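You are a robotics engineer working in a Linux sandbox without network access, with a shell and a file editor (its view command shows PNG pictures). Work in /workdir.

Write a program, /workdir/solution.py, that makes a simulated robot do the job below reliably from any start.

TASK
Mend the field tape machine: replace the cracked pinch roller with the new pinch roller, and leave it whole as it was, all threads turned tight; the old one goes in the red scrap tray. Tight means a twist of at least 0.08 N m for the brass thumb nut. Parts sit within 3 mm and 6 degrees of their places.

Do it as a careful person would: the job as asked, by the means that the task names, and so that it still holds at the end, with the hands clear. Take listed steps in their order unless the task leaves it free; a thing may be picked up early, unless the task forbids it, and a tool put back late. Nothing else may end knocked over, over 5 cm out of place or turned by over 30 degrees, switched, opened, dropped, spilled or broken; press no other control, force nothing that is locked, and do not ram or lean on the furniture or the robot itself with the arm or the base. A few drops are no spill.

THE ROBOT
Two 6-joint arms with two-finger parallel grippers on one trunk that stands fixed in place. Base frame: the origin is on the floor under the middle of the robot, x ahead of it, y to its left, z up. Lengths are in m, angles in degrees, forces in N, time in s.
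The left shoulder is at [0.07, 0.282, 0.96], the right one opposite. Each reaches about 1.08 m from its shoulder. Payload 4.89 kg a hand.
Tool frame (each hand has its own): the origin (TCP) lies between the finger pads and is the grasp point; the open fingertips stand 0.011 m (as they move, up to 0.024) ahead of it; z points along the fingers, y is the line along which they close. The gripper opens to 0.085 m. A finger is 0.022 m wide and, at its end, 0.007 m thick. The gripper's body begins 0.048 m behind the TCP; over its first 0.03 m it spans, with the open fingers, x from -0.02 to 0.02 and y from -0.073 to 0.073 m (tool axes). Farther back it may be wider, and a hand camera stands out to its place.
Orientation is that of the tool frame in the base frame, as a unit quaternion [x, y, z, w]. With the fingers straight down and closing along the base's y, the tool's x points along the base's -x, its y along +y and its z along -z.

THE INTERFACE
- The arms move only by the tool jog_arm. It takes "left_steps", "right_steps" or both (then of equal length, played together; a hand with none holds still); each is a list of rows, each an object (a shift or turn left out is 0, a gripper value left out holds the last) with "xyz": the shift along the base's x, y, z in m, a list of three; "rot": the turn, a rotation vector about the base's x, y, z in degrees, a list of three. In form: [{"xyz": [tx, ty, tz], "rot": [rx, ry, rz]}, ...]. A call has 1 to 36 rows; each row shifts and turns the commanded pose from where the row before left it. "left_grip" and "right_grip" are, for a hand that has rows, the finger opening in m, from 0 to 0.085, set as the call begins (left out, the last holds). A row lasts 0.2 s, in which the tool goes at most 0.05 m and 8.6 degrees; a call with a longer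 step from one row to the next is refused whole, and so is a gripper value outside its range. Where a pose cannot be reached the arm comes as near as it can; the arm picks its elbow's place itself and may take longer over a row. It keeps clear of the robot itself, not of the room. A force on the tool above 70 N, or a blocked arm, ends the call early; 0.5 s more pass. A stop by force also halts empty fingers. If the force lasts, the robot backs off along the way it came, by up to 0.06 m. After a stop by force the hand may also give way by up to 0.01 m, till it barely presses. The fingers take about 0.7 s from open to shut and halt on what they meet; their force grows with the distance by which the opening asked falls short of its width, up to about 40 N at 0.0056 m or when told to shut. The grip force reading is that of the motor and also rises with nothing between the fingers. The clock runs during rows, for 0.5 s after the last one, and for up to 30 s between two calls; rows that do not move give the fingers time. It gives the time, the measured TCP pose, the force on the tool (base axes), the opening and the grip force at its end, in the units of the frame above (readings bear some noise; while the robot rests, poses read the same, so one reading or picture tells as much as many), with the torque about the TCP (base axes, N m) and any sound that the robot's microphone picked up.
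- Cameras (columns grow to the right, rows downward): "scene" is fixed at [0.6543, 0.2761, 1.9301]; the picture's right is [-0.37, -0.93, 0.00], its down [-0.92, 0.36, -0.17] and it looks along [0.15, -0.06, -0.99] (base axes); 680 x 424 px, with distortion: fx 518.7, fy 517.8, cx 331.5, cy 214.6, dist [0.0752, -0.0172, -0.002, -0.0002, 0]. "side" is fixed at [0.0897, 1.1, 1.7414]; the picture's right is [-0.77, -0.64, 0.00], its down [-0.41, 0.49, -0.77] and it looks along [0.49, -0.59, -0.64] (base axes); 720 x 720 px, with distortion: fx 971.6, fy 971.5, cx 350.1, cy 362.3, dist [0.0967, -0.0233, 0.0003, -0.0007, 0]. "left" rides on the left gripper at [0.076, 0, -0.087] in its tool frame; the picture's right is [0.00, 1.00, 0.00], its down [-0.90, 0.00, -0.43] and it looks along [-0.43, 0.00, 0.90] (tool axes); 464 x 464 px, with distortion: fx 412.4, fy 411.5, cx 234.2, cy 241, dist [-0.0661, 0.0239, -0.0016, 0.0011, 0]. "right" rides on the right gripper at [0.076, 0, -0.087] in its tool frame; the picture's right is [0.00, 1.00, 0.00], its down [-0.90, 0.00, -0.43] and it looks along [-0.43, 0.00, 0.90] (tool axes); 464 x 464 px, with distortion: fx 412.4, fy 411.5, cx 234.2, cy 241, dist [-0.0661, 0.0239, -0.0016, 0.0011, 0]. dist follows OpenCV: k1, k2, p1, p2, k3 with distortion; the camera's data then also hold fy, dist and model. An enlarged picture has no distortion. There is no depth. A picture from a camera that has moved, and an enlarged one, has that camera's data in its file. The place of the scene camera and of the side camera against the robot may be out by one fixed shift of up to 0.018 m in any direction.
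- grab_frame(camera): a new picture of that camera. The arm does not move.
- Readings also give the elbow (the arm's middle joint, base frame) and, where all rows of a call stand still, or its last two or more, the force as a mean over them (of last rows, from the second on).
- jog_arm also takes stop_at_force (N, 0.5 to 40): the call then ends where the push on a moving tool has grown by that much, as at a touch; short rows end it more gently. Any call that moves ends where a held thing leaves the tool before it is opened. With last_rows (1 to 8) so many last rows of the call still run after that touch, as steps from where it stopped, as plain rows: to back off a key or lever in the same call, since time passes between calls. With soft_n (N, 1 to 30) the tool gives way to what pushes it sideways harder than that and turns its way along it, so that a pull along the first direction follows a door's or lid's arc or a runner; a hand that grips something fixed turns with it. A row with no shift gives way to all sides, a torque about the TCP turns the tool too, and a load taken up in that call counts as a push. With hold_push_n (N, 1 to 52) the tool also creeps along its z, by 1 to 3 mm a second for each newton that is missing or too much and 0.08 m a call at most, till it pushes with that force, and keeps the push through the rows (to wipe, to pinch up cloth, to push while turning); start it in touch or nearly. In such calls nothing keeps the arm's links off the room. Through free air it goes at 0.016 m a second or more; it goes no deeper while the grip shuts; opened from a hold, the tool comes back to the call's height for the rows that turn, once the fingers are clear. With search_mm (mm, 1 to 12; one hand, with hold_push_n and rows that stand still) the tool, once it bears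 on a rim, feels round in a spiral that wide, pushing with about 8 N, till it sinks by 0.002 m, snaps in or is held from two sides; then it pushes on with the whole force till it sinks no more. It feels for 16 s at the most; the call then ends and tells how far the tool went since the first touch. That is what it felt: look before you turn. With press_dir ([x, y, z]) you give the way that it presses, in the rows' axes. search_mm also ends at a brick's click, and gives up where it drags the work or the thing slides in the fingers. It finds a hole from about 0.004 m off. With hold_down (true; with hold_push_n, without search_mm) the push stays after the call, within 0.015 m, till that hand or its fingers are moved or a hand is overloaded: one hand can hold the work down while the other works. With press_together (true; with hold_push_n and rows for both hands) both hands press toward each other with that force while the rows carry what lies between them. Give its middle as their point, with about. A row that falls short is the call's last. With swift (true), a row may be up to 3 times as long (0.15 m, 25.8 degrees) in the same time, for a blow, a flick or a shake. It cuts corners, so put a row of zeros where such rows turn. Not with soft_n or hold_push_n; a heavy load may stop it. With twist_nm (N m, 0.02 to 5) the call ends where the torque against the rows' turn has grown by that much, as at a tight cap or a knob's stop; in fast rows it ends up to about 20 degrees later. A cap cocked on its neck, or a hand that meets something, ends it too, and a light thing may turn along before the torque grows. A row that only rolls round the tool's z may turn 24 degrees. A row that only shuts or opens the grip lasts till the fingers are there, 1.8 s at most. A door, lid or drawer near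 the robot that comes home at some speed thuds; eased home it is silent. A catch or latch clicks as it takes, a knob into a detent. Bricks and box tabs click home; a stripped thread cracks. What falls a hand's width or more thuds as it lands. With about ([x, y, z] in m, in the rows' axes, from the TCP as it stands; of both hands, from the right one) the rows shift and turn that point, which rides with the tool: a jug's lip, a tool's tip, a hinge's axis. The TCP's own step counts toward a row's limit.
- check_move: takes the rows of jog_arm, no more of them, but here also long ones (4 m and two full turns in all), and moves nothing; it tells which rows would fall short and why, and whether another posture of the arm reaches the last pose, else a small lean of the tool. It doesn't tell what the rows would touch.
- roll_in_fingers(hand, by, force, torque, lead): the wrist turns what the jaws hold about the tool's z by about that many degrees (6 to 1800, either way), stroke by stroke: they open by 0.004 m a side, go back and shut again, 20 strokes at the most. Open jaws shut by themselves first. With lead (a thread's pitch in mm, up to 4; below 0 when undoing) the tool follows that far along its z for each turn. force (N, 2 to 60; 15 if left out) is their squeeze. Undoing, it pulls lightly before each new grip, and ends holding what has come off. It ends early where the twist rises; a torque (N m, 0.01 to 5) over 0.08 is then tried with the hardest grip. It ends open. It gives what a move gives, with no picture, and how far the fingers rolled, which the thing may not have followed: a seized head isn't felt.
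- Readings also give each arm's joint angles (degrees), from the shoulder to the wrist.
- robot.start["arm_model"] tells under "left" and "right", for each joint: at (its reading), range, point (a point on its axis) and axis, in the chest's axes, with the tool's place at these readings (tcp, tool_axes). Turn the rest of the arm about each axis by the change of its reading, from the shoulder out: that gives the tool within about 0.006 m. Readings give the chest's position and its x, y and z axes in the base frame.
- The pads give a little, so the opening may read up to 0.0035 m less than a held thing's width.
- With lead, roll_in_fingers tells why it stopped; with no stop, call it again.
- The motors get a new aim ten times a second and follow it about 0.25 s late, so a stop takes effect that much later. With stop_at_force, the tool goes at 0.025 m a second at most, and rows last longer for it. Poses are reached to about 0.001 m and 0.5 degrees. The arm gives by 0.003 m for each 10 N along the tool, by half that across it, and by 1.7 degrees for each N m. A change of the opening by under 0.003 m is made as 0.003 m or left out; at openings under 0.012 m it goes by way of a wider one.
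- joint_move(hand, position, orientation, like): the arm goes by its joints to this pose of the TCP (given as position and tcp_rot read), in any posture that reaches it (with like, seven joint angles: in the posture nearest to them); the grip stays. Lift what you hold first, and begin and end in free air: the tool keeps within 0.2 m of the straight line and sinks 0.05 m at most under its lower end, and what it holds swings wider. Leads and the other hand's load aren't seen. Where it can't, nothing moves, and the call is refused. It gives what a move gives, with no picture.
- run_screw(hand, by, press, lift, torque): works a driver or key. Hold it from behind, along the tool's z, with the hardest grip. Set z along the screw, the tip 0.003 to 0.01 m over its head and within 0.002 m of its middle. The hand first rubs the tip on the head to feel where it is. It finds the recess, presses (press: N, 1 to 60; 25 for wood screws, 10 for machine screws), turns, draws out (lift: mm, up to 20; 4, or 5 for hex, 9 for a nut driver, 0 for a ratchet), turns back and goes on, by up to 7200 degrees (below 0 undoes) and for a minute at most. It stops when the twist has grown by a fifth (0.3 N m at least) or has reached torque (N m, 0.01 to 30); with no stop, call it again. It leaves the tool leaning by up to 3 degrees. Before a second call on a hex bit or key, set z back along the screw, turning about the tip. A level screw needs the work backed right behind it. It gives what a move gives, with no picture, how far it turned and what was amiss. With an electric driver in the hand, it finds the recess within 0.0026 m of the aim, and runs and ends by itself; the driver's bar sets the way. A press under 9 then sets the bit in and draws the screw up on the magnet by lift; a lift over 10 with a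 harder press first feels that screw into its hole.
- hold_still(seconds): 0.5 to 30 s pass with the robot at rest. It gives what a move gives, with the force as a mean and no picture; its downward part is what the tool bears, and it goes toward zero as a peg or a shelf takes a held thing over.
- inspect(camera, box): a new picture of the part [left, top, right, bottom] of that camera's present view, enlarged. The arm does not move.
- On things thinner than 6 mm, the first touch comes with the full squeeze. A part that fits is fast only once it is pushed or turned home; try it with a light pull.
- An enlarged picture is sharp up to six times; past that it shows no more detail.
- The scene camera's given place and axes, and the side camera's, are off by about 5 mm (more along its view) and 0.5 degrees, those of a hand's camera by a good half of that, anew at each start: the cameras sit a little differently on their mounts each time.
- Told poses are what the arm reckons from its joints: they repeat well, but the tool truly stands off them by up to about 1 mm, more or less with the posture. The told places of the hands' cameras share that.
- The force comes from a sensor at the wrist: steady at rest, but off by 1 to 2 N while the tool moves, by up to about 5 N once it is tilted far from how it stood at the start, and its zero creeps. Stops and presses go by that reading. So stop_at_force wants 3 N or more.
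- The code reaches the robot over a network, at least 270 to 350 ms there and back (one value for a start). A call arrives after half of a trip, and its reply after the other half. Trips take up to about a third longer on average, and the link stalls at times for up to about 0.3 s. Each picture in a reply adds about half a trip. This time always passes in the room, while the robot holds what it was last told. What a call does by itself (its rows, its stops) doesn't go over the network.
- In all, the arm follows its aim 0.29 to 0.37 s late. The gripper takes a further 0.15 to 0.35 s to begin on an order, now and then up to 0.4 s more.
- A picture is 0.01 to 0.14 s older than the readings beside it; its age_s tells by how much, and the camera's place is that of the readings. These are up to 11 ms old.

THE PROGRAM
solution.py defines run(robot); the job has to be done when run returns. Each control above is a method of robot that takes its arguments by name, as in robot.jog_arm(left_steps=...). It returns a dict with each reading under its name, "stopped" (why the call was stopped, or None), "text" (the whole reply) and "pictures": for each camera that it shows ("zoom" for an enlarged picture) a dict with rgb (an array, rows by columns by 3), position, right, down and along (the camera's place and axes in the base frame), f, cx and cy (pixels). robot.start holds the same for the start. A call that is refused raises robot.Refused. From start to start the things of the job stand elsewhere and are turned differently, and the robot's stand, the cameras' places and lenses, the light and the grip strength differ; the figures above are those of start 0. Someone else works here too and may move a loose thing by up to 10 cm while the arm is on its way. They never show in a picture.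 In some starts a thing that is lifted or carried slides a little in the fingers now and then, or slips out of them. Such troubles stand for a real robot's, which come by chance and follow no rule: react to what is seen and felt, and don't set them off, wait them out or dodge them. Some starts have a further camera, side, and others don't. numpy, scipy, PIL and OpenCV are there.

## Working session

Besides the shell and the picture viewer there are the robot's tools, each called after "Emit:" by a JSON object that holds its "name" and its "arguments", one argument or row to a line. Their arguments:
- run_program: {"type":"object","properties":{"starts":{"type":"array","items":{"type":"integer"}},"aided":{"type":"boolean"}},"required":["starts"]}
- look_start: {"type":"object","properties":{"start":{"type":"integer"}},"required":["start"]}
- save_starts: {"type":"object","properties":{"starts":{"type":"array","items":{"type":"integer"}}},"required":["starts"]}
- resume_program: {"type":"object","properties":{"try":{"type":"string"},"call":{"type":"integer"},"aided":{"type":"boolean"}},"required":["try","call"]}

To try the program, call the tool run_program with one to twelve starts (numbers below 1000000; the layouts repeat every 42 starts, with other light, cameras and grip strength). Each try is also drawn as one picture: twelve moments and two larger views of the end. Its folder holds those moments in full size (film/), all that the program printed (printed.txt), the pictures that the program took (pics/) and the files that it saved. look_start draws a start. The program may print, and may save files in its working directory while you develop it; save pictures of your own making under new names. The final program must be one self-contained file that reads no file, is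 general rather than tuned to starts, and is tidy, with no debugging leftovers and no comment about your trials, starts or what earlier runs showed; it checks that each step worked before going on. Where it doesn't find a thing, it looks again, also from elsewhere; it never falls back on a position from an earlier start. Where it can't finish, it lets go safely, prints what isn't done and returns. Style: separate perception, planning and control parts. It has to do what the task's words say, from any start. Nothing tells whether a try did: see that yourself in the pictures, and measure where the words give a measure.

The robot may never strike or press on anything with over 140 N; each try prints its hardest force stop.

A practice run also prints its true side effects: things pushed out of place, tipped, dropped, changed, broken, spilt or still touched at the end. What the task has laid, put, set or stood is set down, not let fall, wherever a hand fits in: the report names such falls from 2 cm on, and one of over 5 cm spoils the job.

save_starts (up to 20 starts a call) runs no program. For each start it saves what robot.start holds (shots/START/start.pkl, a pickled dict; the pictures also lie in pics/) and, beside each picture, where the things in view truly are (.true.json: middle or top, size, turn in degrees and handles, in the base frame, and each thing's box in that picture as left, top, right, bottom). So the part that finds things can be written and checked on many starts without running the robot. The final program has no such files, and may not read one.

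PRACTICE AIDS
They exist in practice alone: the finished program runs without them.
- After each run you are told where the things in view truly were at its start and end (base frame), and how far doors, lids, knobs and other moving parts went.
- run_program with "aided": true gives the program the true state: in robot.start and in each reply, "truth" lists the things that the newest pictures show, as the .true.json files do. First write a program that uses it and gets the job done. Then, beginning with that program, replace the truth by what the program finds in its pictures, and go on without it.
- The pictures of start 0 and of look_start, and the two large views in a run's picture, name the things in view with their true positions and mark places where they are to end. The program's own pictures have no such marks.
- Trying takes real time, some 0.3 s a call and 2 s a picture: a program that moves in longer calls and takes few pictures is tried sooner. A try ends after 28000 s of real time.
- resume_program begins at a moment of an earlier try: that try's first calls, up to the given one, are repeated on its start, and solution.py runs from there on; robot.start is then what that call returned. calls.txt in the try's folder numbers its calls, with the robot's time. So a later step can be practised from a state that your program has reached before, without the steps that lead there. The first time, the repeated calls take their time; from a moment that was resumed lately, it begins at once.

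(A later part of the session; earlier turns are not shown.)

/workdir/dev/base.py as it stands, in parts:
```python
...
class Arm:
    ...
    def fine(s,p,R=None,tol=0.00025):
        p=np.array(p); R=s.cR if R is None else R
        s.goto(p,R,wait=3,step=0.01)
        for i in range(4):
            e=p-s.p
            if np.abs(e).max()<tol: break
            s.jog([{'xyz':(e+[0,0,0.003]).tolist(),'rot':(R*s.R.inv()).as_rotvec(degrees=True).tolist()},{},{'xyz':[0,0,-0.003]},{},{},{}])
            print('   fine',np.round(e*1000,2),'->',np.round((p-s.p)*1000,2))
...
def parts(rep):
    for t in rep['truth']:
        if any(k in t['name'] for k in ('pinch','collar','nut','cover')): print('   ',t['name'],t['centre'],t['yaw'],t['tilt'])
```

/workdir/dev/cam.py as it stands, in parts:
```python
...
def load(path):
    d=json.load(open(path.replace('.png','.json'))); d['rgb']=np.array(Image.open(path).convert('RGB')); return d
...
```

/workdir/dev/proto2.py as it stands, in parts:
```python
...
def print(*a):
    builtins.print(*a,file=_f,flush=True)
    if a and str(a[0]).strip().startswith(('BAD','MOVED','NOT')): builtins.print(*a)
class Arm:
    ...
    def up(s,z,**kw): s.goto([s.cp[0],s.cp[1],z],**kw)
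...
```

```bash
cd /workdir; for s in 7 11; do grep -B3 -A2 "stopped.*[0-9] N\|overload\|above 70" runs/015_start$s/log.txt | cut -c1-260; done; for s in 3 4 5 6 7 8 9 10 11 12; do echo $s $(grep inhand runs/015_start$s/log.txt | sed 's/.*\(\[.*\]\) tilt \([0-9]*\).*/\1 \2/'); done
```

```text
   inhand lifted new pinch roller t 62.6 [-0.2 -0.2 20. ] tilt 0 yaw -116.0 op 0.0244
   inhand carried new pinch roller t 65.7 [-0.2  0.2 19.5] tilt 0 yaw -116.0 op 0.0244
     >> 67.6 stops so far: 1, the hardest at 93 N
     >> 67.6 stopped in row 3 (left hand): the force on the tool passed its limit at 93 N (the readings are from after the stop); the commanded pose is now the measured one
     >> 70.2 stops so far: 1, the hardest at 93 N
     >> 70.2 stopped in row 9 (left hand): the force on the tool changed by as much as was asked; the commanded pose now lies on the row's line, as far along as the tool got
   inhand lifted new pinch roller t 65.5 [-0.9 -0.7 21.3] tilt 0 yaw 42.0 op 0.0244
   inhand carried new pinch roller t 68.8 [-0.  -0.2 20.9] tilt 0 yaw 42.0 op 0.0244
     >> 70.8 stops so far: 1, the hardest at 70 N
     >> 70.8 stopped in row 3 (left hand): the force on the tool passed its limit at 70 N (the readings are from after the stop); the commanded pose is now the measured one
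     >> 72.3 stops so far: 1, the hardest at 70 N
     >> 72.3 stopped in row 4 (left hand): the force on the tool changed by as much as was asked; the commanded pose now lies on the row's line, as far along as the tool got
3 [ 6.5 -0.6 24.6] 0 [-0.5 -1. 21.6] 0 [-0.4 -1. 22.6] 0
4 [ 7.3 1.3 27.5] 1 [-1.5 1.4 22. ] 0 [-0.7 0.8 22. ] 0
5 [ 5.9 -1. 23.9] 1 [-0.9 -1.1 21.6] 0 [-0.8 0. 21.6] 0
6 [ 6.9 0.3 24.8] 0 [ 0.5 -0.2 24. ] 1 [ 0.6 -0.5 24.4] 1
7 [ 6.6 -0. 24.3] 0 [-0.2 -0.2 20. ] 0 [-0.2 0.2 19.5] 0
8 [ 6.8 -0.2 24.8] 0 [-1.2 -0.8 23.4] 1 [-1. -1.1 23.8] 1
9 [ 6.8 0.6 26. ] 0 [ 0. -0.2 19.5] 0 [-0.2 0.8 19.7] 0
10 [ 7.4 1.3 25. ] 0 [ 0.3 -0.4 24.1] 0 [ 0.2 -0.7 25.1] 0 [-0.7 1. 19.8] 0 [-1. 0.8 19.8] 0
11 [ 6.1 0.1 25.8] 0 [-0.9 -0.7 21.3] 0 [-0. -0.2 20.9] 0
12 [ 7.3 0.5 25.7] 0 [ 2.7 -0.4 27.9] 2 [ 2.1 -0.1 28. ] 2 [ 0.3 -0.2 21.3] 0 [-0. -0.5 21.4] 0
```

```bash
cd /workdir; python3 - <<'E'
import pickle,numpy as np
from scipy.spatial.transform import Rotation as Rot
from PIL import Image,ImageDraw
for run in ('014_start2','015_start5'):
  L=pickle.load(open(f'runs/{run}/log.pkl','rb'))
  for e in L[::4][:8]:
    R=Rot.from_quat(e['q']); c=e['pic']
    print(run,e['tag'][:12].ljust(12),e['hand'][0],np.round(R.inv().apply(c['position']-e['p'])*1000,1),np.round(R.inv().apply(c['along']),4),np.round(R.inv().apply(c['right']),4))
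W=Image.new('RGB',(464*4,464*3))
for i,s in enumerate(['014_start1','014_start2']+[f'015_start{k}' for k in range(3,13)]):
    L=pickle.load(open(f'runs/{s}/log.pkl','rb')); e=[e for e in L if e['tag']=='r0'][0]
    W.paste(Image.fromarray(e['pic']['rgb']),(464*(i%4),464*(i//4)))
W.save('pics/t.png')
E
```

```text
014_start2 m0           l [ 76.5  -1.2 -86.6] [-0.4304 -0.0017  0.9027] [0.     1.     0.0019]
014_start2 lifted head  l [ 77.7   0.  -86.6] [-4.295e-01 -4.000e-04  9.031e-01] [-0.001  1.    -0.   ]
014_start2 nut80        l [ 77.5  -0.3 -86.5] [-4.289e-01  5.000e-04  9.034e-01] [ 7.0000e-04  1.0001e+00 -2.0000e-04]
014_start2 carried bras l [ 76.6  -1.1 -86.1] [-0.43   -0.002   0.9028] [6.0e-04 1.0e+00 2.4e-03]
014_start2 carried roll l [ 76.6  -1.2 -86.1] [-0.4307 -0.0013  0.9025] [-5.0e-04  1.0e+00  1.3e-03]
014_start2 r50          r [ 76.9   0.2 -87. ] [-0.43   -0.0013  0.9028] [-1.400e-03  9.999e-01  7.000e-04]
014_start2 put cracked  l [ 76.7  -1.2 -86.2] [-0.4301 -0.0023  0.9027] [0.     1.     0.0025]
014_start2 carried crac r [ 76.5  -0.5 -87. ] [-0.4302 -0.0015  0.9027] [-4.0e-04  1.0e+00  1.6e-03]
015_start5 m0           l [ 75.1   0.7 -86. ] [-0.4308 -0.001   0.9024] [-0.0023  1.      0.    ]
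015_start5 r0           r [ 75.5  -0.2 -87.1] [-0.4302 -0.0012  0.9027] [-3.2e-03  1.0e+00 -2.0e-04]
015_start5 put new pinc l [ 75.2   0.9 -85.6] [-0.4315 -0.0016  0.9021] [-7.0e-04  1.0e+00  1.6e-03]
```

View /workdir/pics/t.png

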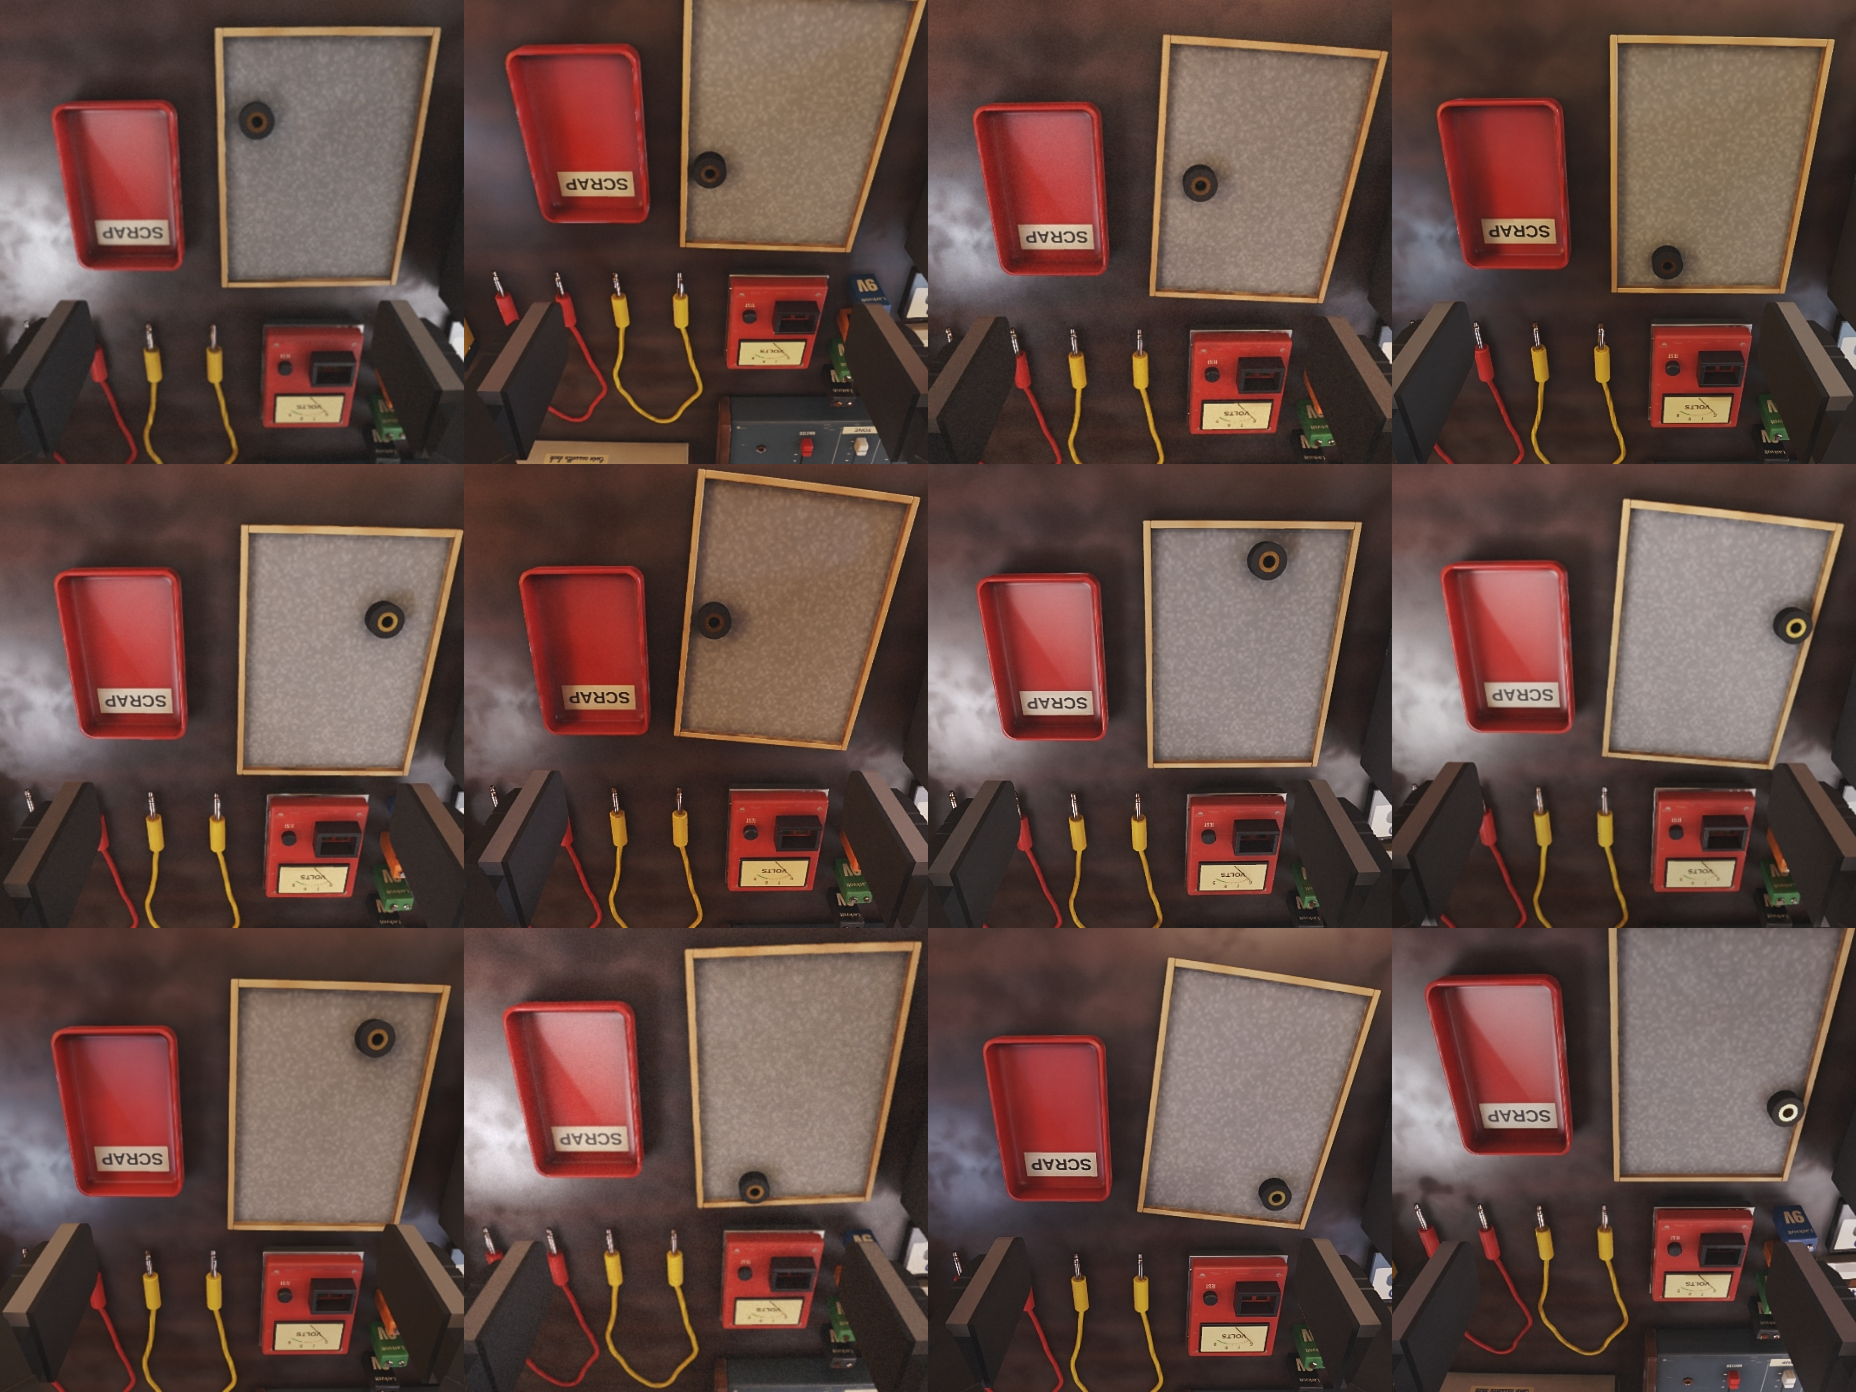

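```bash
mkdir -p /workdir/src; cd /workdir; cat > src/a_head.py <<'E'
"""Replace the cracked pinch roller of the field tape machine with the new one.

The file has four parts: what is known of the shapes of things, perception, planning and control.
Lengths are in m, angles in degrees, forces in N.
"""
import itertools

import cv2
import numpy as np
from scipy.spatial.transform import Rotation

UP = np.array([0.0, 0.0, 1.0])


class Pose:
    """A rigid placement: position p and rotation matrix R."""

    def __init__(self, p=(0, 0, 0), R=None):
        self.p = np.array(p, float)
        self.R = np.eye(3) if R is None else np.array(R, float)

    @staticmethod
    def level(p, yaw=0.0):
        return Pose(p, Rotation.from_euler("z", yaw, degrees=True).as_matrix())

    def __matmul__(self, other):
        return Pose(self.at(other.p), self.R @ other.R)

    def at(self, points):
        return np.asarray(points, float) @ self.R.T + self.p

    def inverse(self):
        return Pose(-self.p @ self.R, self.R.T)

    def shifted(self, shift):
        return Pose(self.p + shift, self.R)

    def nudged(self, step):
        """Shifted by step[:3] and turned by the rotation vector step[3:], in its own axes."""
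        return self @ Pose(step[:3], Rotation.from_rotvec(step[3:], degrees=True).as_matrix())

    @property
    def yaw(self):
        return np.degrees(np.arctan2(self.R[1, 0], self.R[0, 0]))

    @property
    def lean(self):
        """The angle between its z axis and the vertical, whichever end is up."""
        return np.degrees(np.arccos(min(1.0, abs(self.R[2, 2]))))


E
cat > src/c_edges.py <<'E'
# ======================================================================================
# Perception: edge models matched to pictures
# ======================================================================================

class Mount:
    """Where a camera sits on what carries it; calibration corrects it."""

    def __init__(self, picture, carrier=Pose()):
        axes = np.column_stack([picture["right"], picture["down"], picture["along"]])
        self.pose = carrier.inverse() @ Pose(picture["position"], Rotation.from_matrix(axes).as_matrix())


class View:
    """A picture, freed of distortion, and the place from which it was taken."""

    def __init__(self, picture, mount, carrier=Pose()):
        self.mount, self.carrier = mount, carrier
        self.focal = np.array([picture["f"], picture.get("fy", picture["f"])], float)
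        self.centre = np.array([picture["cx"], picture["cy"]], float)
        self.rgb = np.asarray(picture["rgb"], np.float32)
        if picture.get("dist") is not None:
            matrix = np.array([[self.focal[0], 0, self.centre[0]], [0, self.focal[1], self.centre[1]], [0, 0, 1]])
            maps = cv2.initUndistortRectifyMap(matrix, np.array(picture["dist"], float), None, matrix,
                                               self.rgb.shape[1::-1], cv2.CV_32FC1)
            self.rgb = cv2.remap(self.rgb, *maps, cv2.INTER_CUBIC, borderMode=cv2.BORDER_REPLICATE)
        self.tone = np.log(np.maximum(self.rgb, 0) + 25)
        self._fields = {}

    @property
    def camera(self):
        return self.carrier @ self.mount.pose

    def project(self, points, camera=None):
        local = (camera or self.camera).inverse().at(points)
        return local[..., :2] / np.maximum(local[..., 2:], 1e-3) * self.focal + self.centre

    def shows(self, points, margin=3):
        uv = self.project(points)
        return np.all((uv > margin) & (uv < np.array(self.rgb.shape[1::-1]) - 1 - margin), axis=-1)

    def pixel_size(self, point):
        return np.linalg.norm(point - self.camera.p) / self.focal[0]

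    def edge_field(self, blur):
        """Per pixel, how surely an edge runs there, as a vector at twice the angle of its normal."""
        blur = max(0.7, round(blur * 2) / 2)
        if blur not in self._fields:
            smooth = cv2.GaussianBlur(self.tone, (0, 0), blur)
            gx, gy = (cv2.Sobel(smooth, cv2.CV_32F, i, 1 - i) for i in (1, 0))
            xx, yy, xy = (gx * gx).sum(2), (gy * gy).sum(2), (gx * gy).sum(2)
            floor = 4 * np.median(xx + yy) + 1e-4
            self._fields[blur] = np.dstack([xx - yy, 2 * xy]) / (xx + yy + floor)[..., None]
        return self._fields[blur]

    def trace(self, shape, pose):
        """The shape's visible edge points in its own frame, their pixels, and their normals in the picture."""
        edges = shape(pose.inverse().at(self.camera.p))
        uv = self.project(pose.at(edges[:, :3]))
        along = self.project(pose.at(edges[:, :3] + 1e-4 * edges[:, 3:])) - uv
        along /= np.linalg.norm(along, axis=1, keepdims=True) + 1e-9
        return edges[:, :3], uv, along[:, ::-1] * [1, -1]


def sample(image, uv):
    uv = np.ascontiguousarray(uv, np.float32)
    return cv2.remap(image, uv, None, cv2.INTER_LINEAR, borderMode=cv2.BORDER_CONSTANT)


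def agreement(view, shape, pose, shifts, grain):
    """How well the picture's edges follow the shape (-1 to 1), for each shift of the pose."""
    points, _, normals = view.trace(shape, pose)
    wanted = np.column_stack([normals[:, 0] ** 2 - normals[:, 1] ** 2, 2 * normals.prod(1)]).astype(np.float32)
    field = view.edge_field(0.5 * grain / view.pixel_size(pose.p))
    camera = view.camera
    local = camera.inverse().at(pose.at(points)).astype(np.float32)
    focal, centre = view.focal.astype(np.float32), view.centre.astype(np.float32)
    scores = []
    for start in range(0, len(shifts), 4000):
        moved = local + (shifts[start:start + 4000] @ camera.R).astype(np.float32)[:, None]
        uv = moved[..., :2] / np.maximum(moved[..., 2:], 1e-3) * focal + centre
        scores.append(sample(field, uv).reshape(len(uv), -1) @ wanted.ravel() / len(points))
    return np.concatenate(scores)


def lattice(span, step):
    """Level shifts that cover +-span (one figure, or one each for x and y)."""
    xs, ys = (np.arange(-round(s / step), round(s / step) + 1) * step for s in np.broadcast_to(span, 2))
    return np.array([(x, y, 0.0) for x in xs for y in ys])


def vote(views, shape, poses, shifts, grain):
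    """The best of all these poses under all these shifts, as (score, pose)."""
    best = (-1.0, poses[0])
    for pose in poses:
        scores = np.mean([agreement(view, shape, pose, shifts, grain) for view in views], axis=0)
        if scores.max() > best[0]:
            best = (float(scores.max()), pose.shifted(shifts[scores.argmax()]))
    return best


def turned(pose, yaws):
    return [Pose(pose.p, Pose.level((0, 0, 0), yaw).R @ pose.R) for yaw in yaws]


def nearest_edges(view, shape, pose, reach):
    """For the shape's edge points, where the picture's edge truly runs within reach of them."""
    points, uv, normals = view.trace(shape, pose)
    span = max(2.0, reach / view.pixel_size(pose.p))
    keep = view.shows(pose.at(points), span + 4)
    points, uv, normals = points[keep], uv[keep], normals[keep]
    if not len(points):
        return points, uv, normals, np.zeros(0)
    offsets = np.arange(-np.ceil(span) - 1.5, np.ceil(span) + 1.6, 0.5)
    across = uv[:, None] + offsets[:, None] * normals[:, None]
    tangents = (normals[:, ::-1] * [1, -1])[:, None]
    profile = np.mean([sample(view.rgb, across + k * tangents) for k in range(-2, 3)], axis=0)
    profile = cv2.GaussianBlur(profile, (9, 1), 1.4, borderType=cv2.BORDER_REPLICATE)
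    slope, offsets = np.linalg.norm(profile[:, 2:] - profile[:, :-2], axis=2), offsets[1:-1]
    middle = slope[:, 1:-1]
    peaks = (middle >= slope[:, :-2]) & (middle > slope[:, 2:])
    index = np.argmax(peaks * np.sqrt(middle) * np.exp(-(offsets[1:-1] / span) ** 2), axis=1) + 1
    before, top, after = (slope[np.arange(len(slope)), index + k] for k in (-1, 0, 1))
    found = offsets[index] + 0.25 * np.clip((after - before) / (2 * top - before - after + 1e-6), -1, 1)
    weights = peaks.any(1) * top ** 2 / (top ** 2 + 25)
    return points, uv + found[:, None] * normals, normals, weights


def fit(views, shape, pose, slack, reaches, mount_slack=(0,) * 6):
    """The pose that lays the shape's edges on those of the pictures.

    slack says how far the pose may be out in each of its own six directions. With mount_slack the
    camera's mount is corrected too, in the axes of the hand that took all the pictures.
    """
    mount, mount_before = views[0].mount, views[0].mount.pose
    scale = np.concatenate([slack, mount_slack]).astype(float)
    free = np.flatnonzero(scale)
    state = np.zeros(12)

    def unpack(values):
        step = values * scale
        turn = Rotation.from_rotvec(step[9:], degrees=True).as_matrix()
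        return pose.nudged(step[:6]), Pose(mount_before.p + step[6:9], turn @ mount_before.R)

    def misfit(values, matches):
        placed, mount.pose = unpack(values)
        return np.concatenate([((view.project(placed.at(points)) - uv) * normals).sum(1)
                               for view, (points, uv, normals, _) in zip(views, matches)])

    for reach in reaches:
        placed, mount.pose = unpack(state)
        matches = [nearest_edges(view, shape, placed, reach) for view in views]
        trust = np.concatenate([m[3] * 60 / max(len(m[3]), 60) for m in matches])
        width = np.concatenate([np.full(len(m[3]), max(0.6, 0.25 * reach / view.pixel_size(placed.p)))
                                for view, m in zip(views, matches)])
        for _ in range(5):
            error = misfit(state, matches)
            slopes = np.column_stack([(misfit(state + 1e-3 * np.eye(12)[i], matches) - error) / 1e-3 for i in free])
            weights = trust / (1 + (error / width) ** 2)
            normal = slopes.T @ (slopes * weights[:, None]) + np.eye(len(free))
            state[free] -= np.linalg.solve(normal, slopes.T @ (weights * error) + state[free])
    placed, mount.pose = unpack(state)
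    return placed


def quality(view, shape, pose):
    return float(agreement(view, shape, pose, np.zeros((1, 3)), 2 * view.pixel_size(pose.p))[0])


E
cat > src/b_shapes.py <<'E'
def line(start, end, step=0.006):
    """Edge points along a line, as rows of position and direction."""
    start, end = np.array(start, float), np.array(end, float)
    length = np.linalg.norm(end - start)
    count = max(2, round(length / step))
    points = start + (end - start) * ((np.arange(count) + 0.5) / count)[:, None]
    return np.hstack([points, np.tile((end - start) / length, (count, 1))])


def arc(centre, radius, count, middle=0.0, half=np.pi):
    angles = middle + half * ((np.arange(count) + 0.5) / count * 2 - 1)
    cos, sin, zero = np.cos(angles), np.sin(angles), np.zeros(count)
    return np.hstack([np.column_stack([cos, sin, zero]) * radius + centre, np.column_stack([-sin, cos, zero])])


def rectangle(x0, x1, y0, y1, z, step=0.006, corner=0.0):
    return np.vstack([line((x, y0 + corner, z), (x, y1 - corner, z), step) for x in (x0, x1)]
                     + [line((x0 + corner, y, z), (x1 - corner, y, z), step) for y in (y0, y1)])


E
cat > dev/util.py <<'E'
import sys,pickle,glob,json,numpy as np,cv2
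from PIL import Image,ImageDraw
def load(*parts):
    g={}
    exec(compile(''.join(open(f).read() for f in sorted(glob.glob('/workdir/src/*.py')) if f.split('/')[-1][0] in (parts[0] if parts else 'abcdefghij')),'src','exec'),g)
    return g
def overlay(v,shape,pose,k=2,col=(0,255,0),im=None):
    if im is None: im=cv2.resize(np.clip((np.clip(v.rgb,0,255)/255)**0.75*255,0,255).astype(np.uint8),None,fx=k,fy=k,interpolation=cv2.INTER_CUBIC)
    if pose is None: return im
    _,uv,n=v.trace(shape,pose)
    for p in uv: cv2.circle(im,tuple(np.round(((p+.5)*k-.5)*16).astype(int).tolist()),16,col,-1,cv2.LINE_AA,4)
    return im
def sheet(ims,cols,size=None,labels=None,out='/workdir/pics/t.png'):
    size=size or ims[0].shape[0]
    W=Image.new('RGB',(cols*size,-(-len(ims)//cols)*size))
    for i,im in enumerate(ims):
        im=Image.fromarray(im); s=size/max(im.size); im=im.resize((int(im.size[0]*s),int(im.size[1]*s)),Image.LANCZOS)
        if labels: ImageDraw.Draw(im).text((3,3),str(labels[i]),fill=(0,255,255))
        W.paste(im,(size*(i%cols),size*(i//cols)))
    W.save(out)
RUNS=['014_start1','014_start2']+[f'015_start{k}' for k in range(3,13)]
def log(run): return pickle.load(open(f'/workdir/runs/{run}/log.pkl','rb'))
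def truthof(L,name):
    for e in L:
        for t in e['truth']:
            if t['name']==name: return t
E
cat > dev/t1.py <<'E'
sys_path=__import__('sys').path.insert(0,'/workdir/dev')
from util import *
globals().update(load('abc'))
def tool(e): return Pose(e['p'],Rotation.from_quat(e['q']).as_matrix())
groups={'front':line((-.029,-.145,0),(-.029,.145,0)),'rear':line((.156,-.145,0),(.156,.145,0)),
 'l':line((-.025,.15,0),(.15,.15,0)),'r':line((-.025,-.15,0),(.15,-.15,0)),
 'reelL':arc((.091,.075,.0135),.065,60),'reelR':arc((.091,-.075,.0135),.065,60),
 'strip':rectangle(-.0115,.0115,-.066,.066,.045),'postL':arc((.003,.118,.017),.01,16),'postR':arc((.003,-.118,.017),.01,16)}
E=np.vstack(list(groups.values())); shape=lambda eye:E
ims=[]
for run in RUNS:
    L=log(run); es=[e for e in L if e['tag'] in('m0','m60','m-60')]
    m=Mount(es[0]['pic'],tool(es[0])); m0=m.pose
    vs=[View(e['pic'],m,tool(e)) for e in es]; c=truthof(L,'head cover')['centre']
    p=Pose.level([c[0],c[1],0.83])
    s,p=vote(vs[:1],shape,[p],lattice(0.012,0.001),0.002)
    p=fit(vs[:1],shape,p,(.003,.003,0,0,0,1),(.004,.002,.001),(.003,.003,.003,.3,.3,.3))
    p=fit(vs,shape,p,(.01,.01,0,0,0,1),(.008,.005,.003,.002,.001,.001),(.003,.003,.003,.3,.3,.3))
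    print(run,round(s,2),np.round((p.p[:2]-c[:2])*1000,2),round(p.yaw,2),np.round(m.pose.p*1000,1),np.round(Rotation.from_matrix(m.pose.R@m0.R.T).as_rotvec(degrees=True),2),[round(quality(v,shape,p),2) for v in vs])
    if run in('015_start4',): ims+=[overlay(v,shape,p) for v in vs[:2]]
sheet(ims,2)
E
time python3 dev/t1.py
```

```text
014_start1 0.52 [-0.1   0.49] -0.01 [ 73.2  -0.1 -82.9] [ 0.03 -0.01 -0.01] [0.52, 0.5, 0.44]
014_start2 0.63 [-0.11  0.14] -0.08 [ 78.7   0.9 -86.5] [ 0.07 -0.08 -0.03] [0.6, 0.53, 0.51]
015_start3 0.63 [0.57 0.4 ] 0.26 [ 73.8   2.2 -85.4] [ 0.16 -0.03 -0.01] [0.6, 0.52, 0.5]
015_start4 0.54 [-0.98 -0.99] -0.29 [ 72.4   1.1 -82.3] [ 0.02  0.1  -0.03] [0.58, 0.52, 0.49]
015_start5 0.47 [0.35 0.5 ] -0.22 [ 77.1  -0.2 -91.3] [-0.03 -0.1  -0.  ] [0.58, 0.5, 0.48]
015_start6 0.57 [0.29 0.2 ] -0.32 [ 71.4   1.1 -82.3] [-0.3  -0.14 -0.02] [0.58, 0.52, 0.47]
015_start7 0.61 [ 0.27 -0.38] -0.29 [ 75.6  -0.5 -85.3] [-0.    0.12 -0.  ] [0.59, 0.51, 0.46]
015_start8 0.57 [0.7  0.43] -0.17 [ 76.    1.6 -86.6] [-0.29  0.1  -0.05] [0.55, 0.49, 0.45]
015_start9 0.58 [-0.   -0.28] -0.02 [ 76.1  -0.7 -89.3] [-0.1   0.19  0.  ] [0.58, 0.52, 0.5]
015_start10 0.61 [-0.59 -0.95] -0.15 [ 75.6  -2.2 -85.8] [ 0.19 -0.35  0.  ] [0.58, 0.52, 0.43]
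015_start11 0.58 [0.47 0.55] 0.14 [ 74.3   0.3 -83.4] [0.15 0.   0.02] [0.6, 0.51, 0.51]
015_start12 0.56 [ 0.44 -0.37] 0.04 [ 73.5  -1.7 -86. ] [-0.38  0.01  0.02] [0.55, 0.52, 0.43]
real	0m3.110s
user	0m3.158s
sys	0m0.155s
```

View /workdir/pics/t.png

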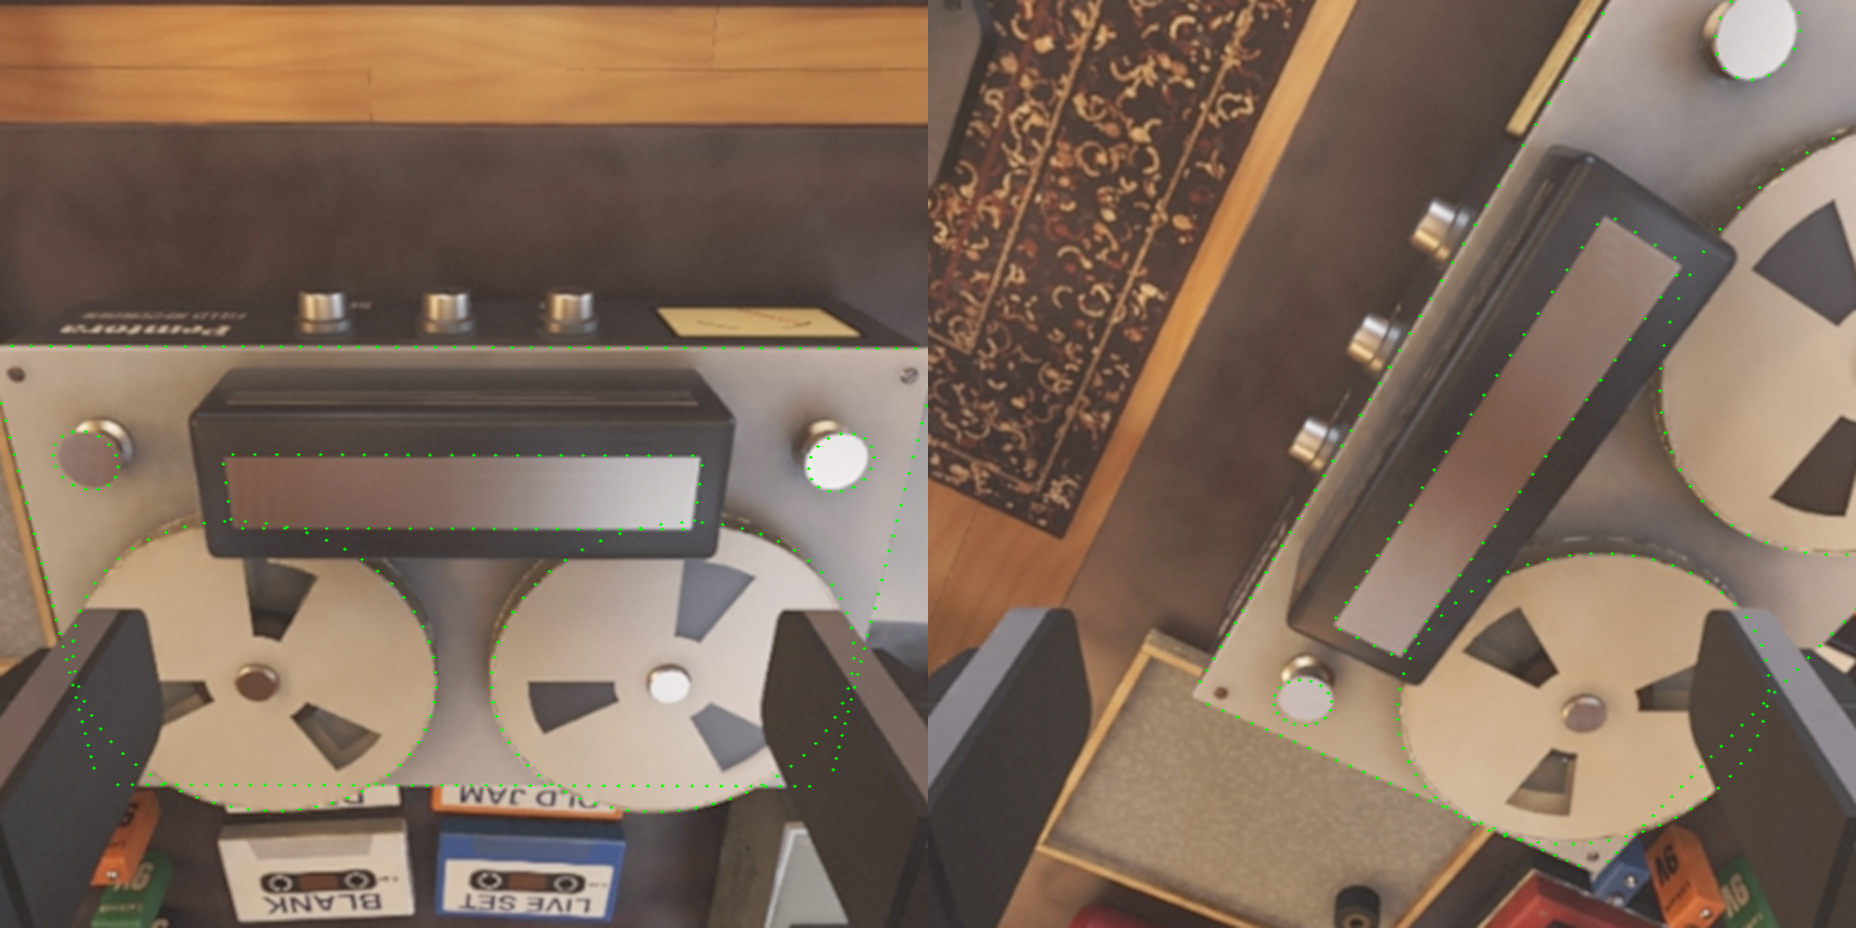

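```bash
cd /workdir; cat > dev/t2.py <<'E'
sys_path=__import__('sys').path.insert(0,'/workdir/dev')
from util import *
from scipy.optimize import least_squares
globals().update(load('abc'))
def tool(e): return Pose(e['p'],Rotation.from_quat(e['q']).as_matrix())
names='front rear side rx ry rr rz sx sy px py pr pz hz hr'.split()
d0=np.array([-29,156,150,91,75,65,13.5,11.5,66,3,118,10,17,17,7.5])
def model(d):
    f,re,s,rx,ry,rr,rz,sx,sy,px,py,pr,pz,hz,hr=d/1000
    def ln(a,b,n):
        a,b=np.array(a),np.array(b); t=(np.arange(n)+.5)/n
        return np.hstack([a+(b-a)*t[:,None],np.tile((b-a)/np.linalg.norm(b-a),(n,1))])
    E=[ln((f,-.145,0),(f,.145,0),48),ln((re,-.03,0),(re,.03,0),10)]
    for g in(1,-1): E+=[ln((-.025,g*s,0),(.15,g*s,0),28),arc((rx,g*ry,rz),rr,60,0,2.4),arc((px,g*py,pz),pr,16),ln((g*sx,-.064,.045),(g*sx,.064,.045),30),ln((-.01,g*sy,.045),(.01,g*sy,.045),8),arc((rx,g*ry,hz),hr,10)]
    return np.vstack(E)
S=[]
for run in RUNS:
    L=log(run); es=[e for e in L if e['tag'] in('m0','m60','m-60')]
    m=Mount(es[0]['pic'],tool(es[0])); vs=[View(e['pic'],m,tool(e)) for e in es]; c=truthof(L,'head cover')['centre']
    S.append(dict(vs=vs,m=m,m0=m.pose,p=Pose.level([c[0],c[1],0.83])))
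d=d0.copy()
for it in range(3):
    E=model(d); shape=lambda eye:E; M=[]
    for s in S:
        vs=s['vs']; s['m'].pose=s['m0']
        _,p=vote(vs[:1],shape,[s['p']],lattice(0.012,0.001),0.002)
        p=fit(vs[:1],shape,p,(.003,.003,0,0,0,1),(.004,.002,.001),(.003,.003,.003,.3,.3,.3))
        s['p']=p=fit(vs,shape,p,(.01,.01,0,0,0,1),(.008,.005,.003,.002,.001,.001),(.003,.003,.003,.3,.3,.3))
        s['mm']=s['m'].pose; s['mt']=[]
        for v in vs:
            pts,uv,n,w=nearest_edges(v,shape,p,0.0012); idx=[np.argmin(np.linalg.norm(E[:,:3]-q,axis=1)) for q in pts]; s['mt'].append((idx,uv,n,w))
    def res(x):
        E=model(x[:len(d)]); r=[(x[:len(d)]-d0)*0.3]
        for s,y in zip(S,x[len(d):].reshape(-1,9)):
            p=s['p'].nudged(np.r_[y[:2]/1e3,0,0,0,y[2]]); s['m'].pose=Pose(s['mm'].p+y[3:6]/1e3,Rotation.from_rotvec(y[6:],degrees=True).as_matrix()@s['mm'].R); r.append(y[6:]*3)
            for v,(idx,uv,n,w) in zip(s['vs'],s['mt']): r.append(((v.project(p.at(E[idx,:3]))-uv)*n).sum(1)*w)
        return np.concatenate(r)
    o=least_squares(res,np.r_[d,np.zeros(9*len(S))],loss='soft_l1',f_scale=0.4,max_nfev=15); d=o.x[:len(d)]
    print(dict(zip(names,np.round(d,2).tolist())),np.median(np.abs(o.fun)))
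print(np.round(np.mean([s['m'].pose.p for s in S],0)*1000,1))
E
time python3 dev/t2.py
cat > dev/t3.py <<'E'
sys_path=__import__('sys').path.insert(0,'/workdir/dev')
from util import *
L=log('014_start2'); print([(i,e['tag']) for i,e in enumerate(L)])
es=[e for e in L if e['P'] is not None]
sheet([e['pic']['rgb'] for e in es],7,265,[e['tag'] for e in es])
E
python3 dev/t3.py
```

```text
{'front': -28.51, 'rear': 153.61, 'side': 147.18, 'rx': 89.69, 'ry': 73.03, 'rr': 63.25, 'rz': 13.62, 'sx': 10.97, 'sy': 64.05, 'px': 3.7, 'py': 115.78, 'pr': 9.36, 'pz': 14.37, 'hz': 16.25, 'hr': 6.97} 0.1875124295599239
{'front': -28.46, 'rear': 153.47, 'side': 146.97, 'rx': 89.57, 'ry': 72.78, 'rr': 63.06, 'rz': 13.71, 'sx': 10.96, 'sy': 63.94, 'px': 3.82, 'py': 115.69, 'pr': 9.34, 'pz': 14.08, 'hz': 16.35, 'hr': 6.85} 0.1767082298874465
{'front': -28.45, 'rear': 153.44, 'side': 146.93, 'rx': 89.54, 'ry': 72.75, 'rr': 63.03, 'rz': 13.72, 'sx': 10.95, 'sy': 63.92, 'px': 3.82, 'py': 115.67, 'pr': 9.34, 'pz': 14.06, 'hz': 16.37, 'hr': 6.84} 0.17605245570414424
[ 73.    0.1 -80.7]
[(0, 'm0'), (1, 'm-60'), (2, 'm60'), (3, 'grip head cover'), (4, 'lifted head cover'), (5, 'carried head cover'), (6, 'parked'), (7, 'open'), (8, 'nut80'), (9, 'nut-80'), (10, 'pre brass thumb nut'), (11, 'lifted brass thumb nut'), (12, 'carried brass thumb nut'), (13, 'put brass thumb nut'), (14, 'pre roller collar'), (15, 'lifted roller collar'), (16, 'carried roller collar'), (17, 'put roller collar'), (18, 'r0'), (19, 'r-50'), (20, 'r50'), (21, 'pre cracked pinch roller'), (22, 'lifted cracked pinch roller'), (23, 'carried cracked pinch roller'), (24, 'put cracked pinch roller'), (25, 'bare'), (26, 'pre cracked pinch roller'), (27, 'lifted cracked pinch roller'), (28, 'carried cracked pinch roller'), (29, 'put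 cracked pinch roller'), (30, 'pre new pinch roller'), (31, 'lifted new pinch roller'), (32, 'carried new pinch roller'), (33, 'put new pinch roller'), (34, 'pre new pinch roller'), (35, 'lifted new pinch roller'), (36, 'carried new pinch roller'), (37, 'above new pinch roller'), (38, 'fitted new pinch roller'), (39, 'pre roller collar'), (40, 'lifted roller collar'), (41, 'carried roller collar'), (42, 'above roller collar'), (43, 'fitted roller collar'), (44, 'pre brass thumb nut'), (45, 'lifted brass thumb nut'), (46, 'carried brass thumb nut'), (47, 'above brass thumb nut'), (48, 'tight'), (49, 'parked2'), (50, 'grip head cover'), (51, 'carried head cover'), (52, 'home head cover'), (53, 'end')]
real	0m13.779s
user	0m18.001s
sys	0m0.409s
```

View /workdir/pics/t.png

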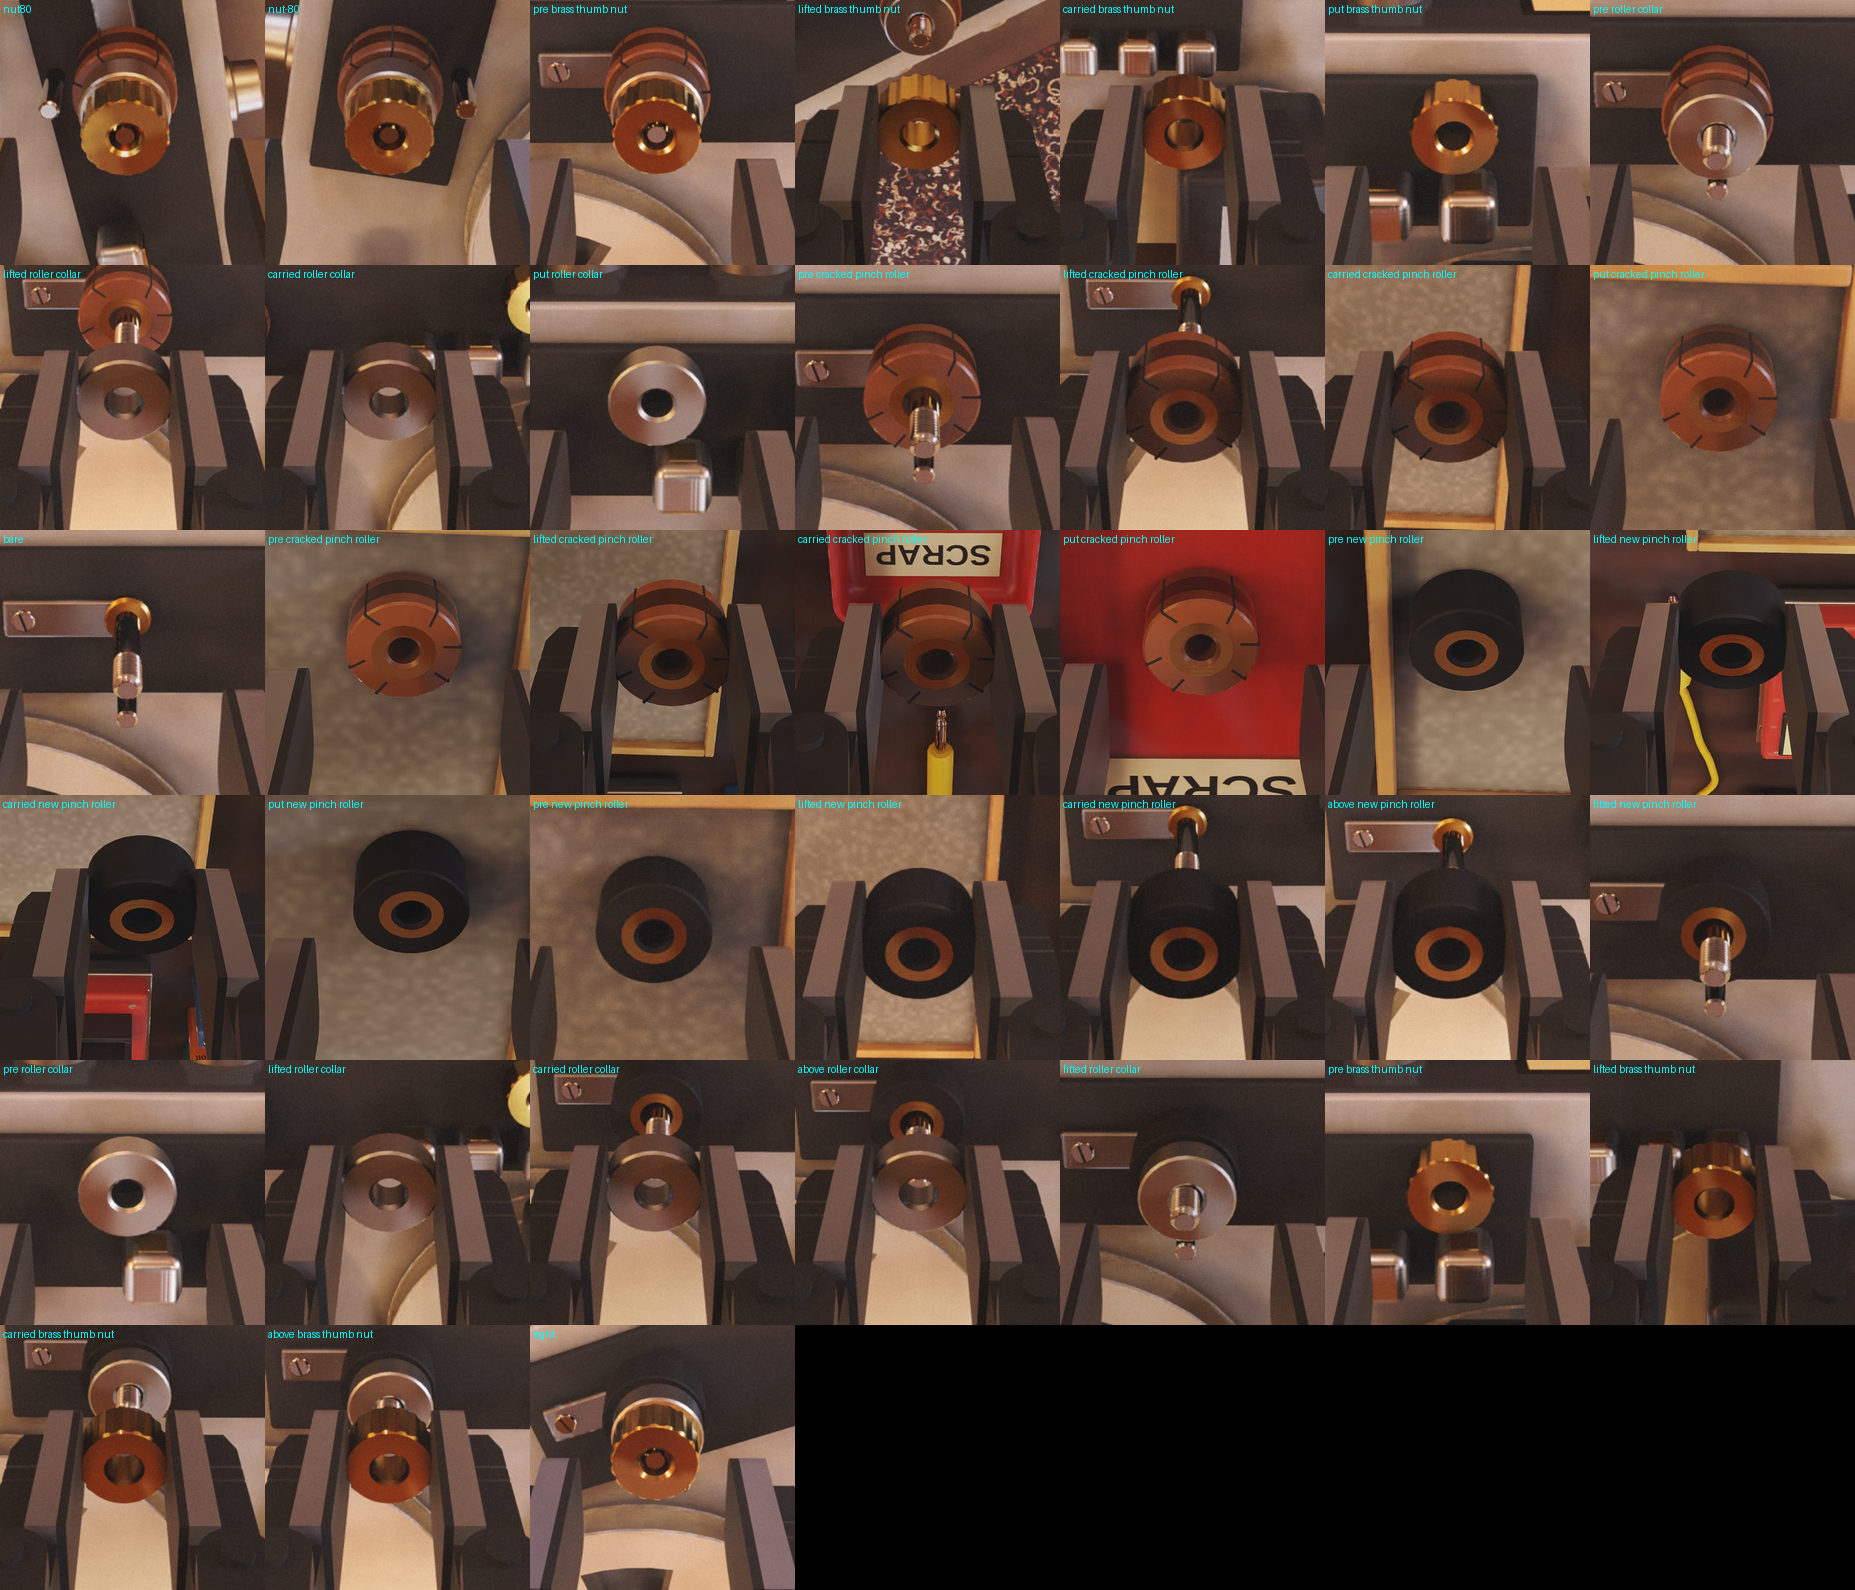

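```bash
cd /workdir; python3 - <<'E'
s=open('dev/t2.py').read()
s=s.replace("d=d0.copy()","""import cam
pics=[cam.load(f'/workdir/runs/008_start0/pics/{k}_left.png') for k in ('008','003','006','011','013','023')]
nom=Mount(pickle.load(open('/workdir/shots/0/start.pkl','rb'))['pictures']['left'],Pose([0.4995+0.076,0.3231,1.2117-0.087],np.diag([-1,1,-1.])))
m=Mount(pics[0]); m.pose=nom.pose
S.append(dict(vs=[View(c,m,Mount(c).pose@nom.pose.inverse()) for c in pics],m=m,m0=m.pose,p=Pose.level([.811,.205,.83])))
for s_ in S: print(truthof(log(RUNS[0]),'field tape machine')); break
d=d0.copy()""").replace("r.append(y[6:]*3)","r.append(y[6:]*3); r.append((s['m'].pose.p-[.076,0,-.087])*1000*0.4)").replace("range(3)","range(4)")
open('dev/t2.py','w').write(s)
E
time python3 dev/t2.py
```

```text
{'name': 'field tape machine', 'centre': [0.819, 0.205, 0.811], 'size': [0.316, 0.197, 0.113], 'yaw': -90.0, 'tilt': 0, 'foot_top_z': [0.755, 0.868]}
{'front': -28.91, 'rear': 155.04, 'side': 148.63, 'rx': 90.67, 'ry': 73.86, 'rr': 63.98, 'rz': 13.46, 'sx': 11.1, 'sy': 64.8, 'px': 3.66, 'py': 117.03, 'pr': 9.46, 'pz': 14.3, 'hz': 16.1, 'hr': 7.05} 0.19039758997965683
{'front': -28.92, 'rear': 155.02, 'side': 148.56, 'rx': 90.69, 'ry': 73.72, 'rr': 63.88, 'rz': 13.47, 'sx': 11.1, 'sy': 64.78, 'px': 3.82, 'py': 117.13, 'pr': 9.45, 'pz': 13.87, 'hz': 16.17, 'hr': 6.93} 0.18171916575241162
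{'front': -28.92, 'rear': 155.01, 'side': 148.54, 'rx': 90.67, 'ry': 73.7, 'rr': 63.86, 'rz': 13.47, 'sx': 11.09, 'sy': 64.77, 'px': 3.83, 'py': 117.12, 'pr': 9.45, 'pz': 13.86, 'hz': 16.19, 'hr': 6.92} 0.18067213545829935
{'front': -28.92, 'rear': 155.01, 'side': 148.53, 'rx': 90.67, 'ry': 73.69, 'rr': 63.86, 'rz': 13.47, 'sx': 11.09, 'sy': 64.76, 'px': 3.83, 'py': 117.12, 'pr': 9.45, 'pz': 13.85, 'hz': 16.19, 'hr': 6.92} 0.18056759164559
[ 74.2   0.1 -83.4]
real	0m17.088s
user	0m21.616s
sys	0m0.410s
```

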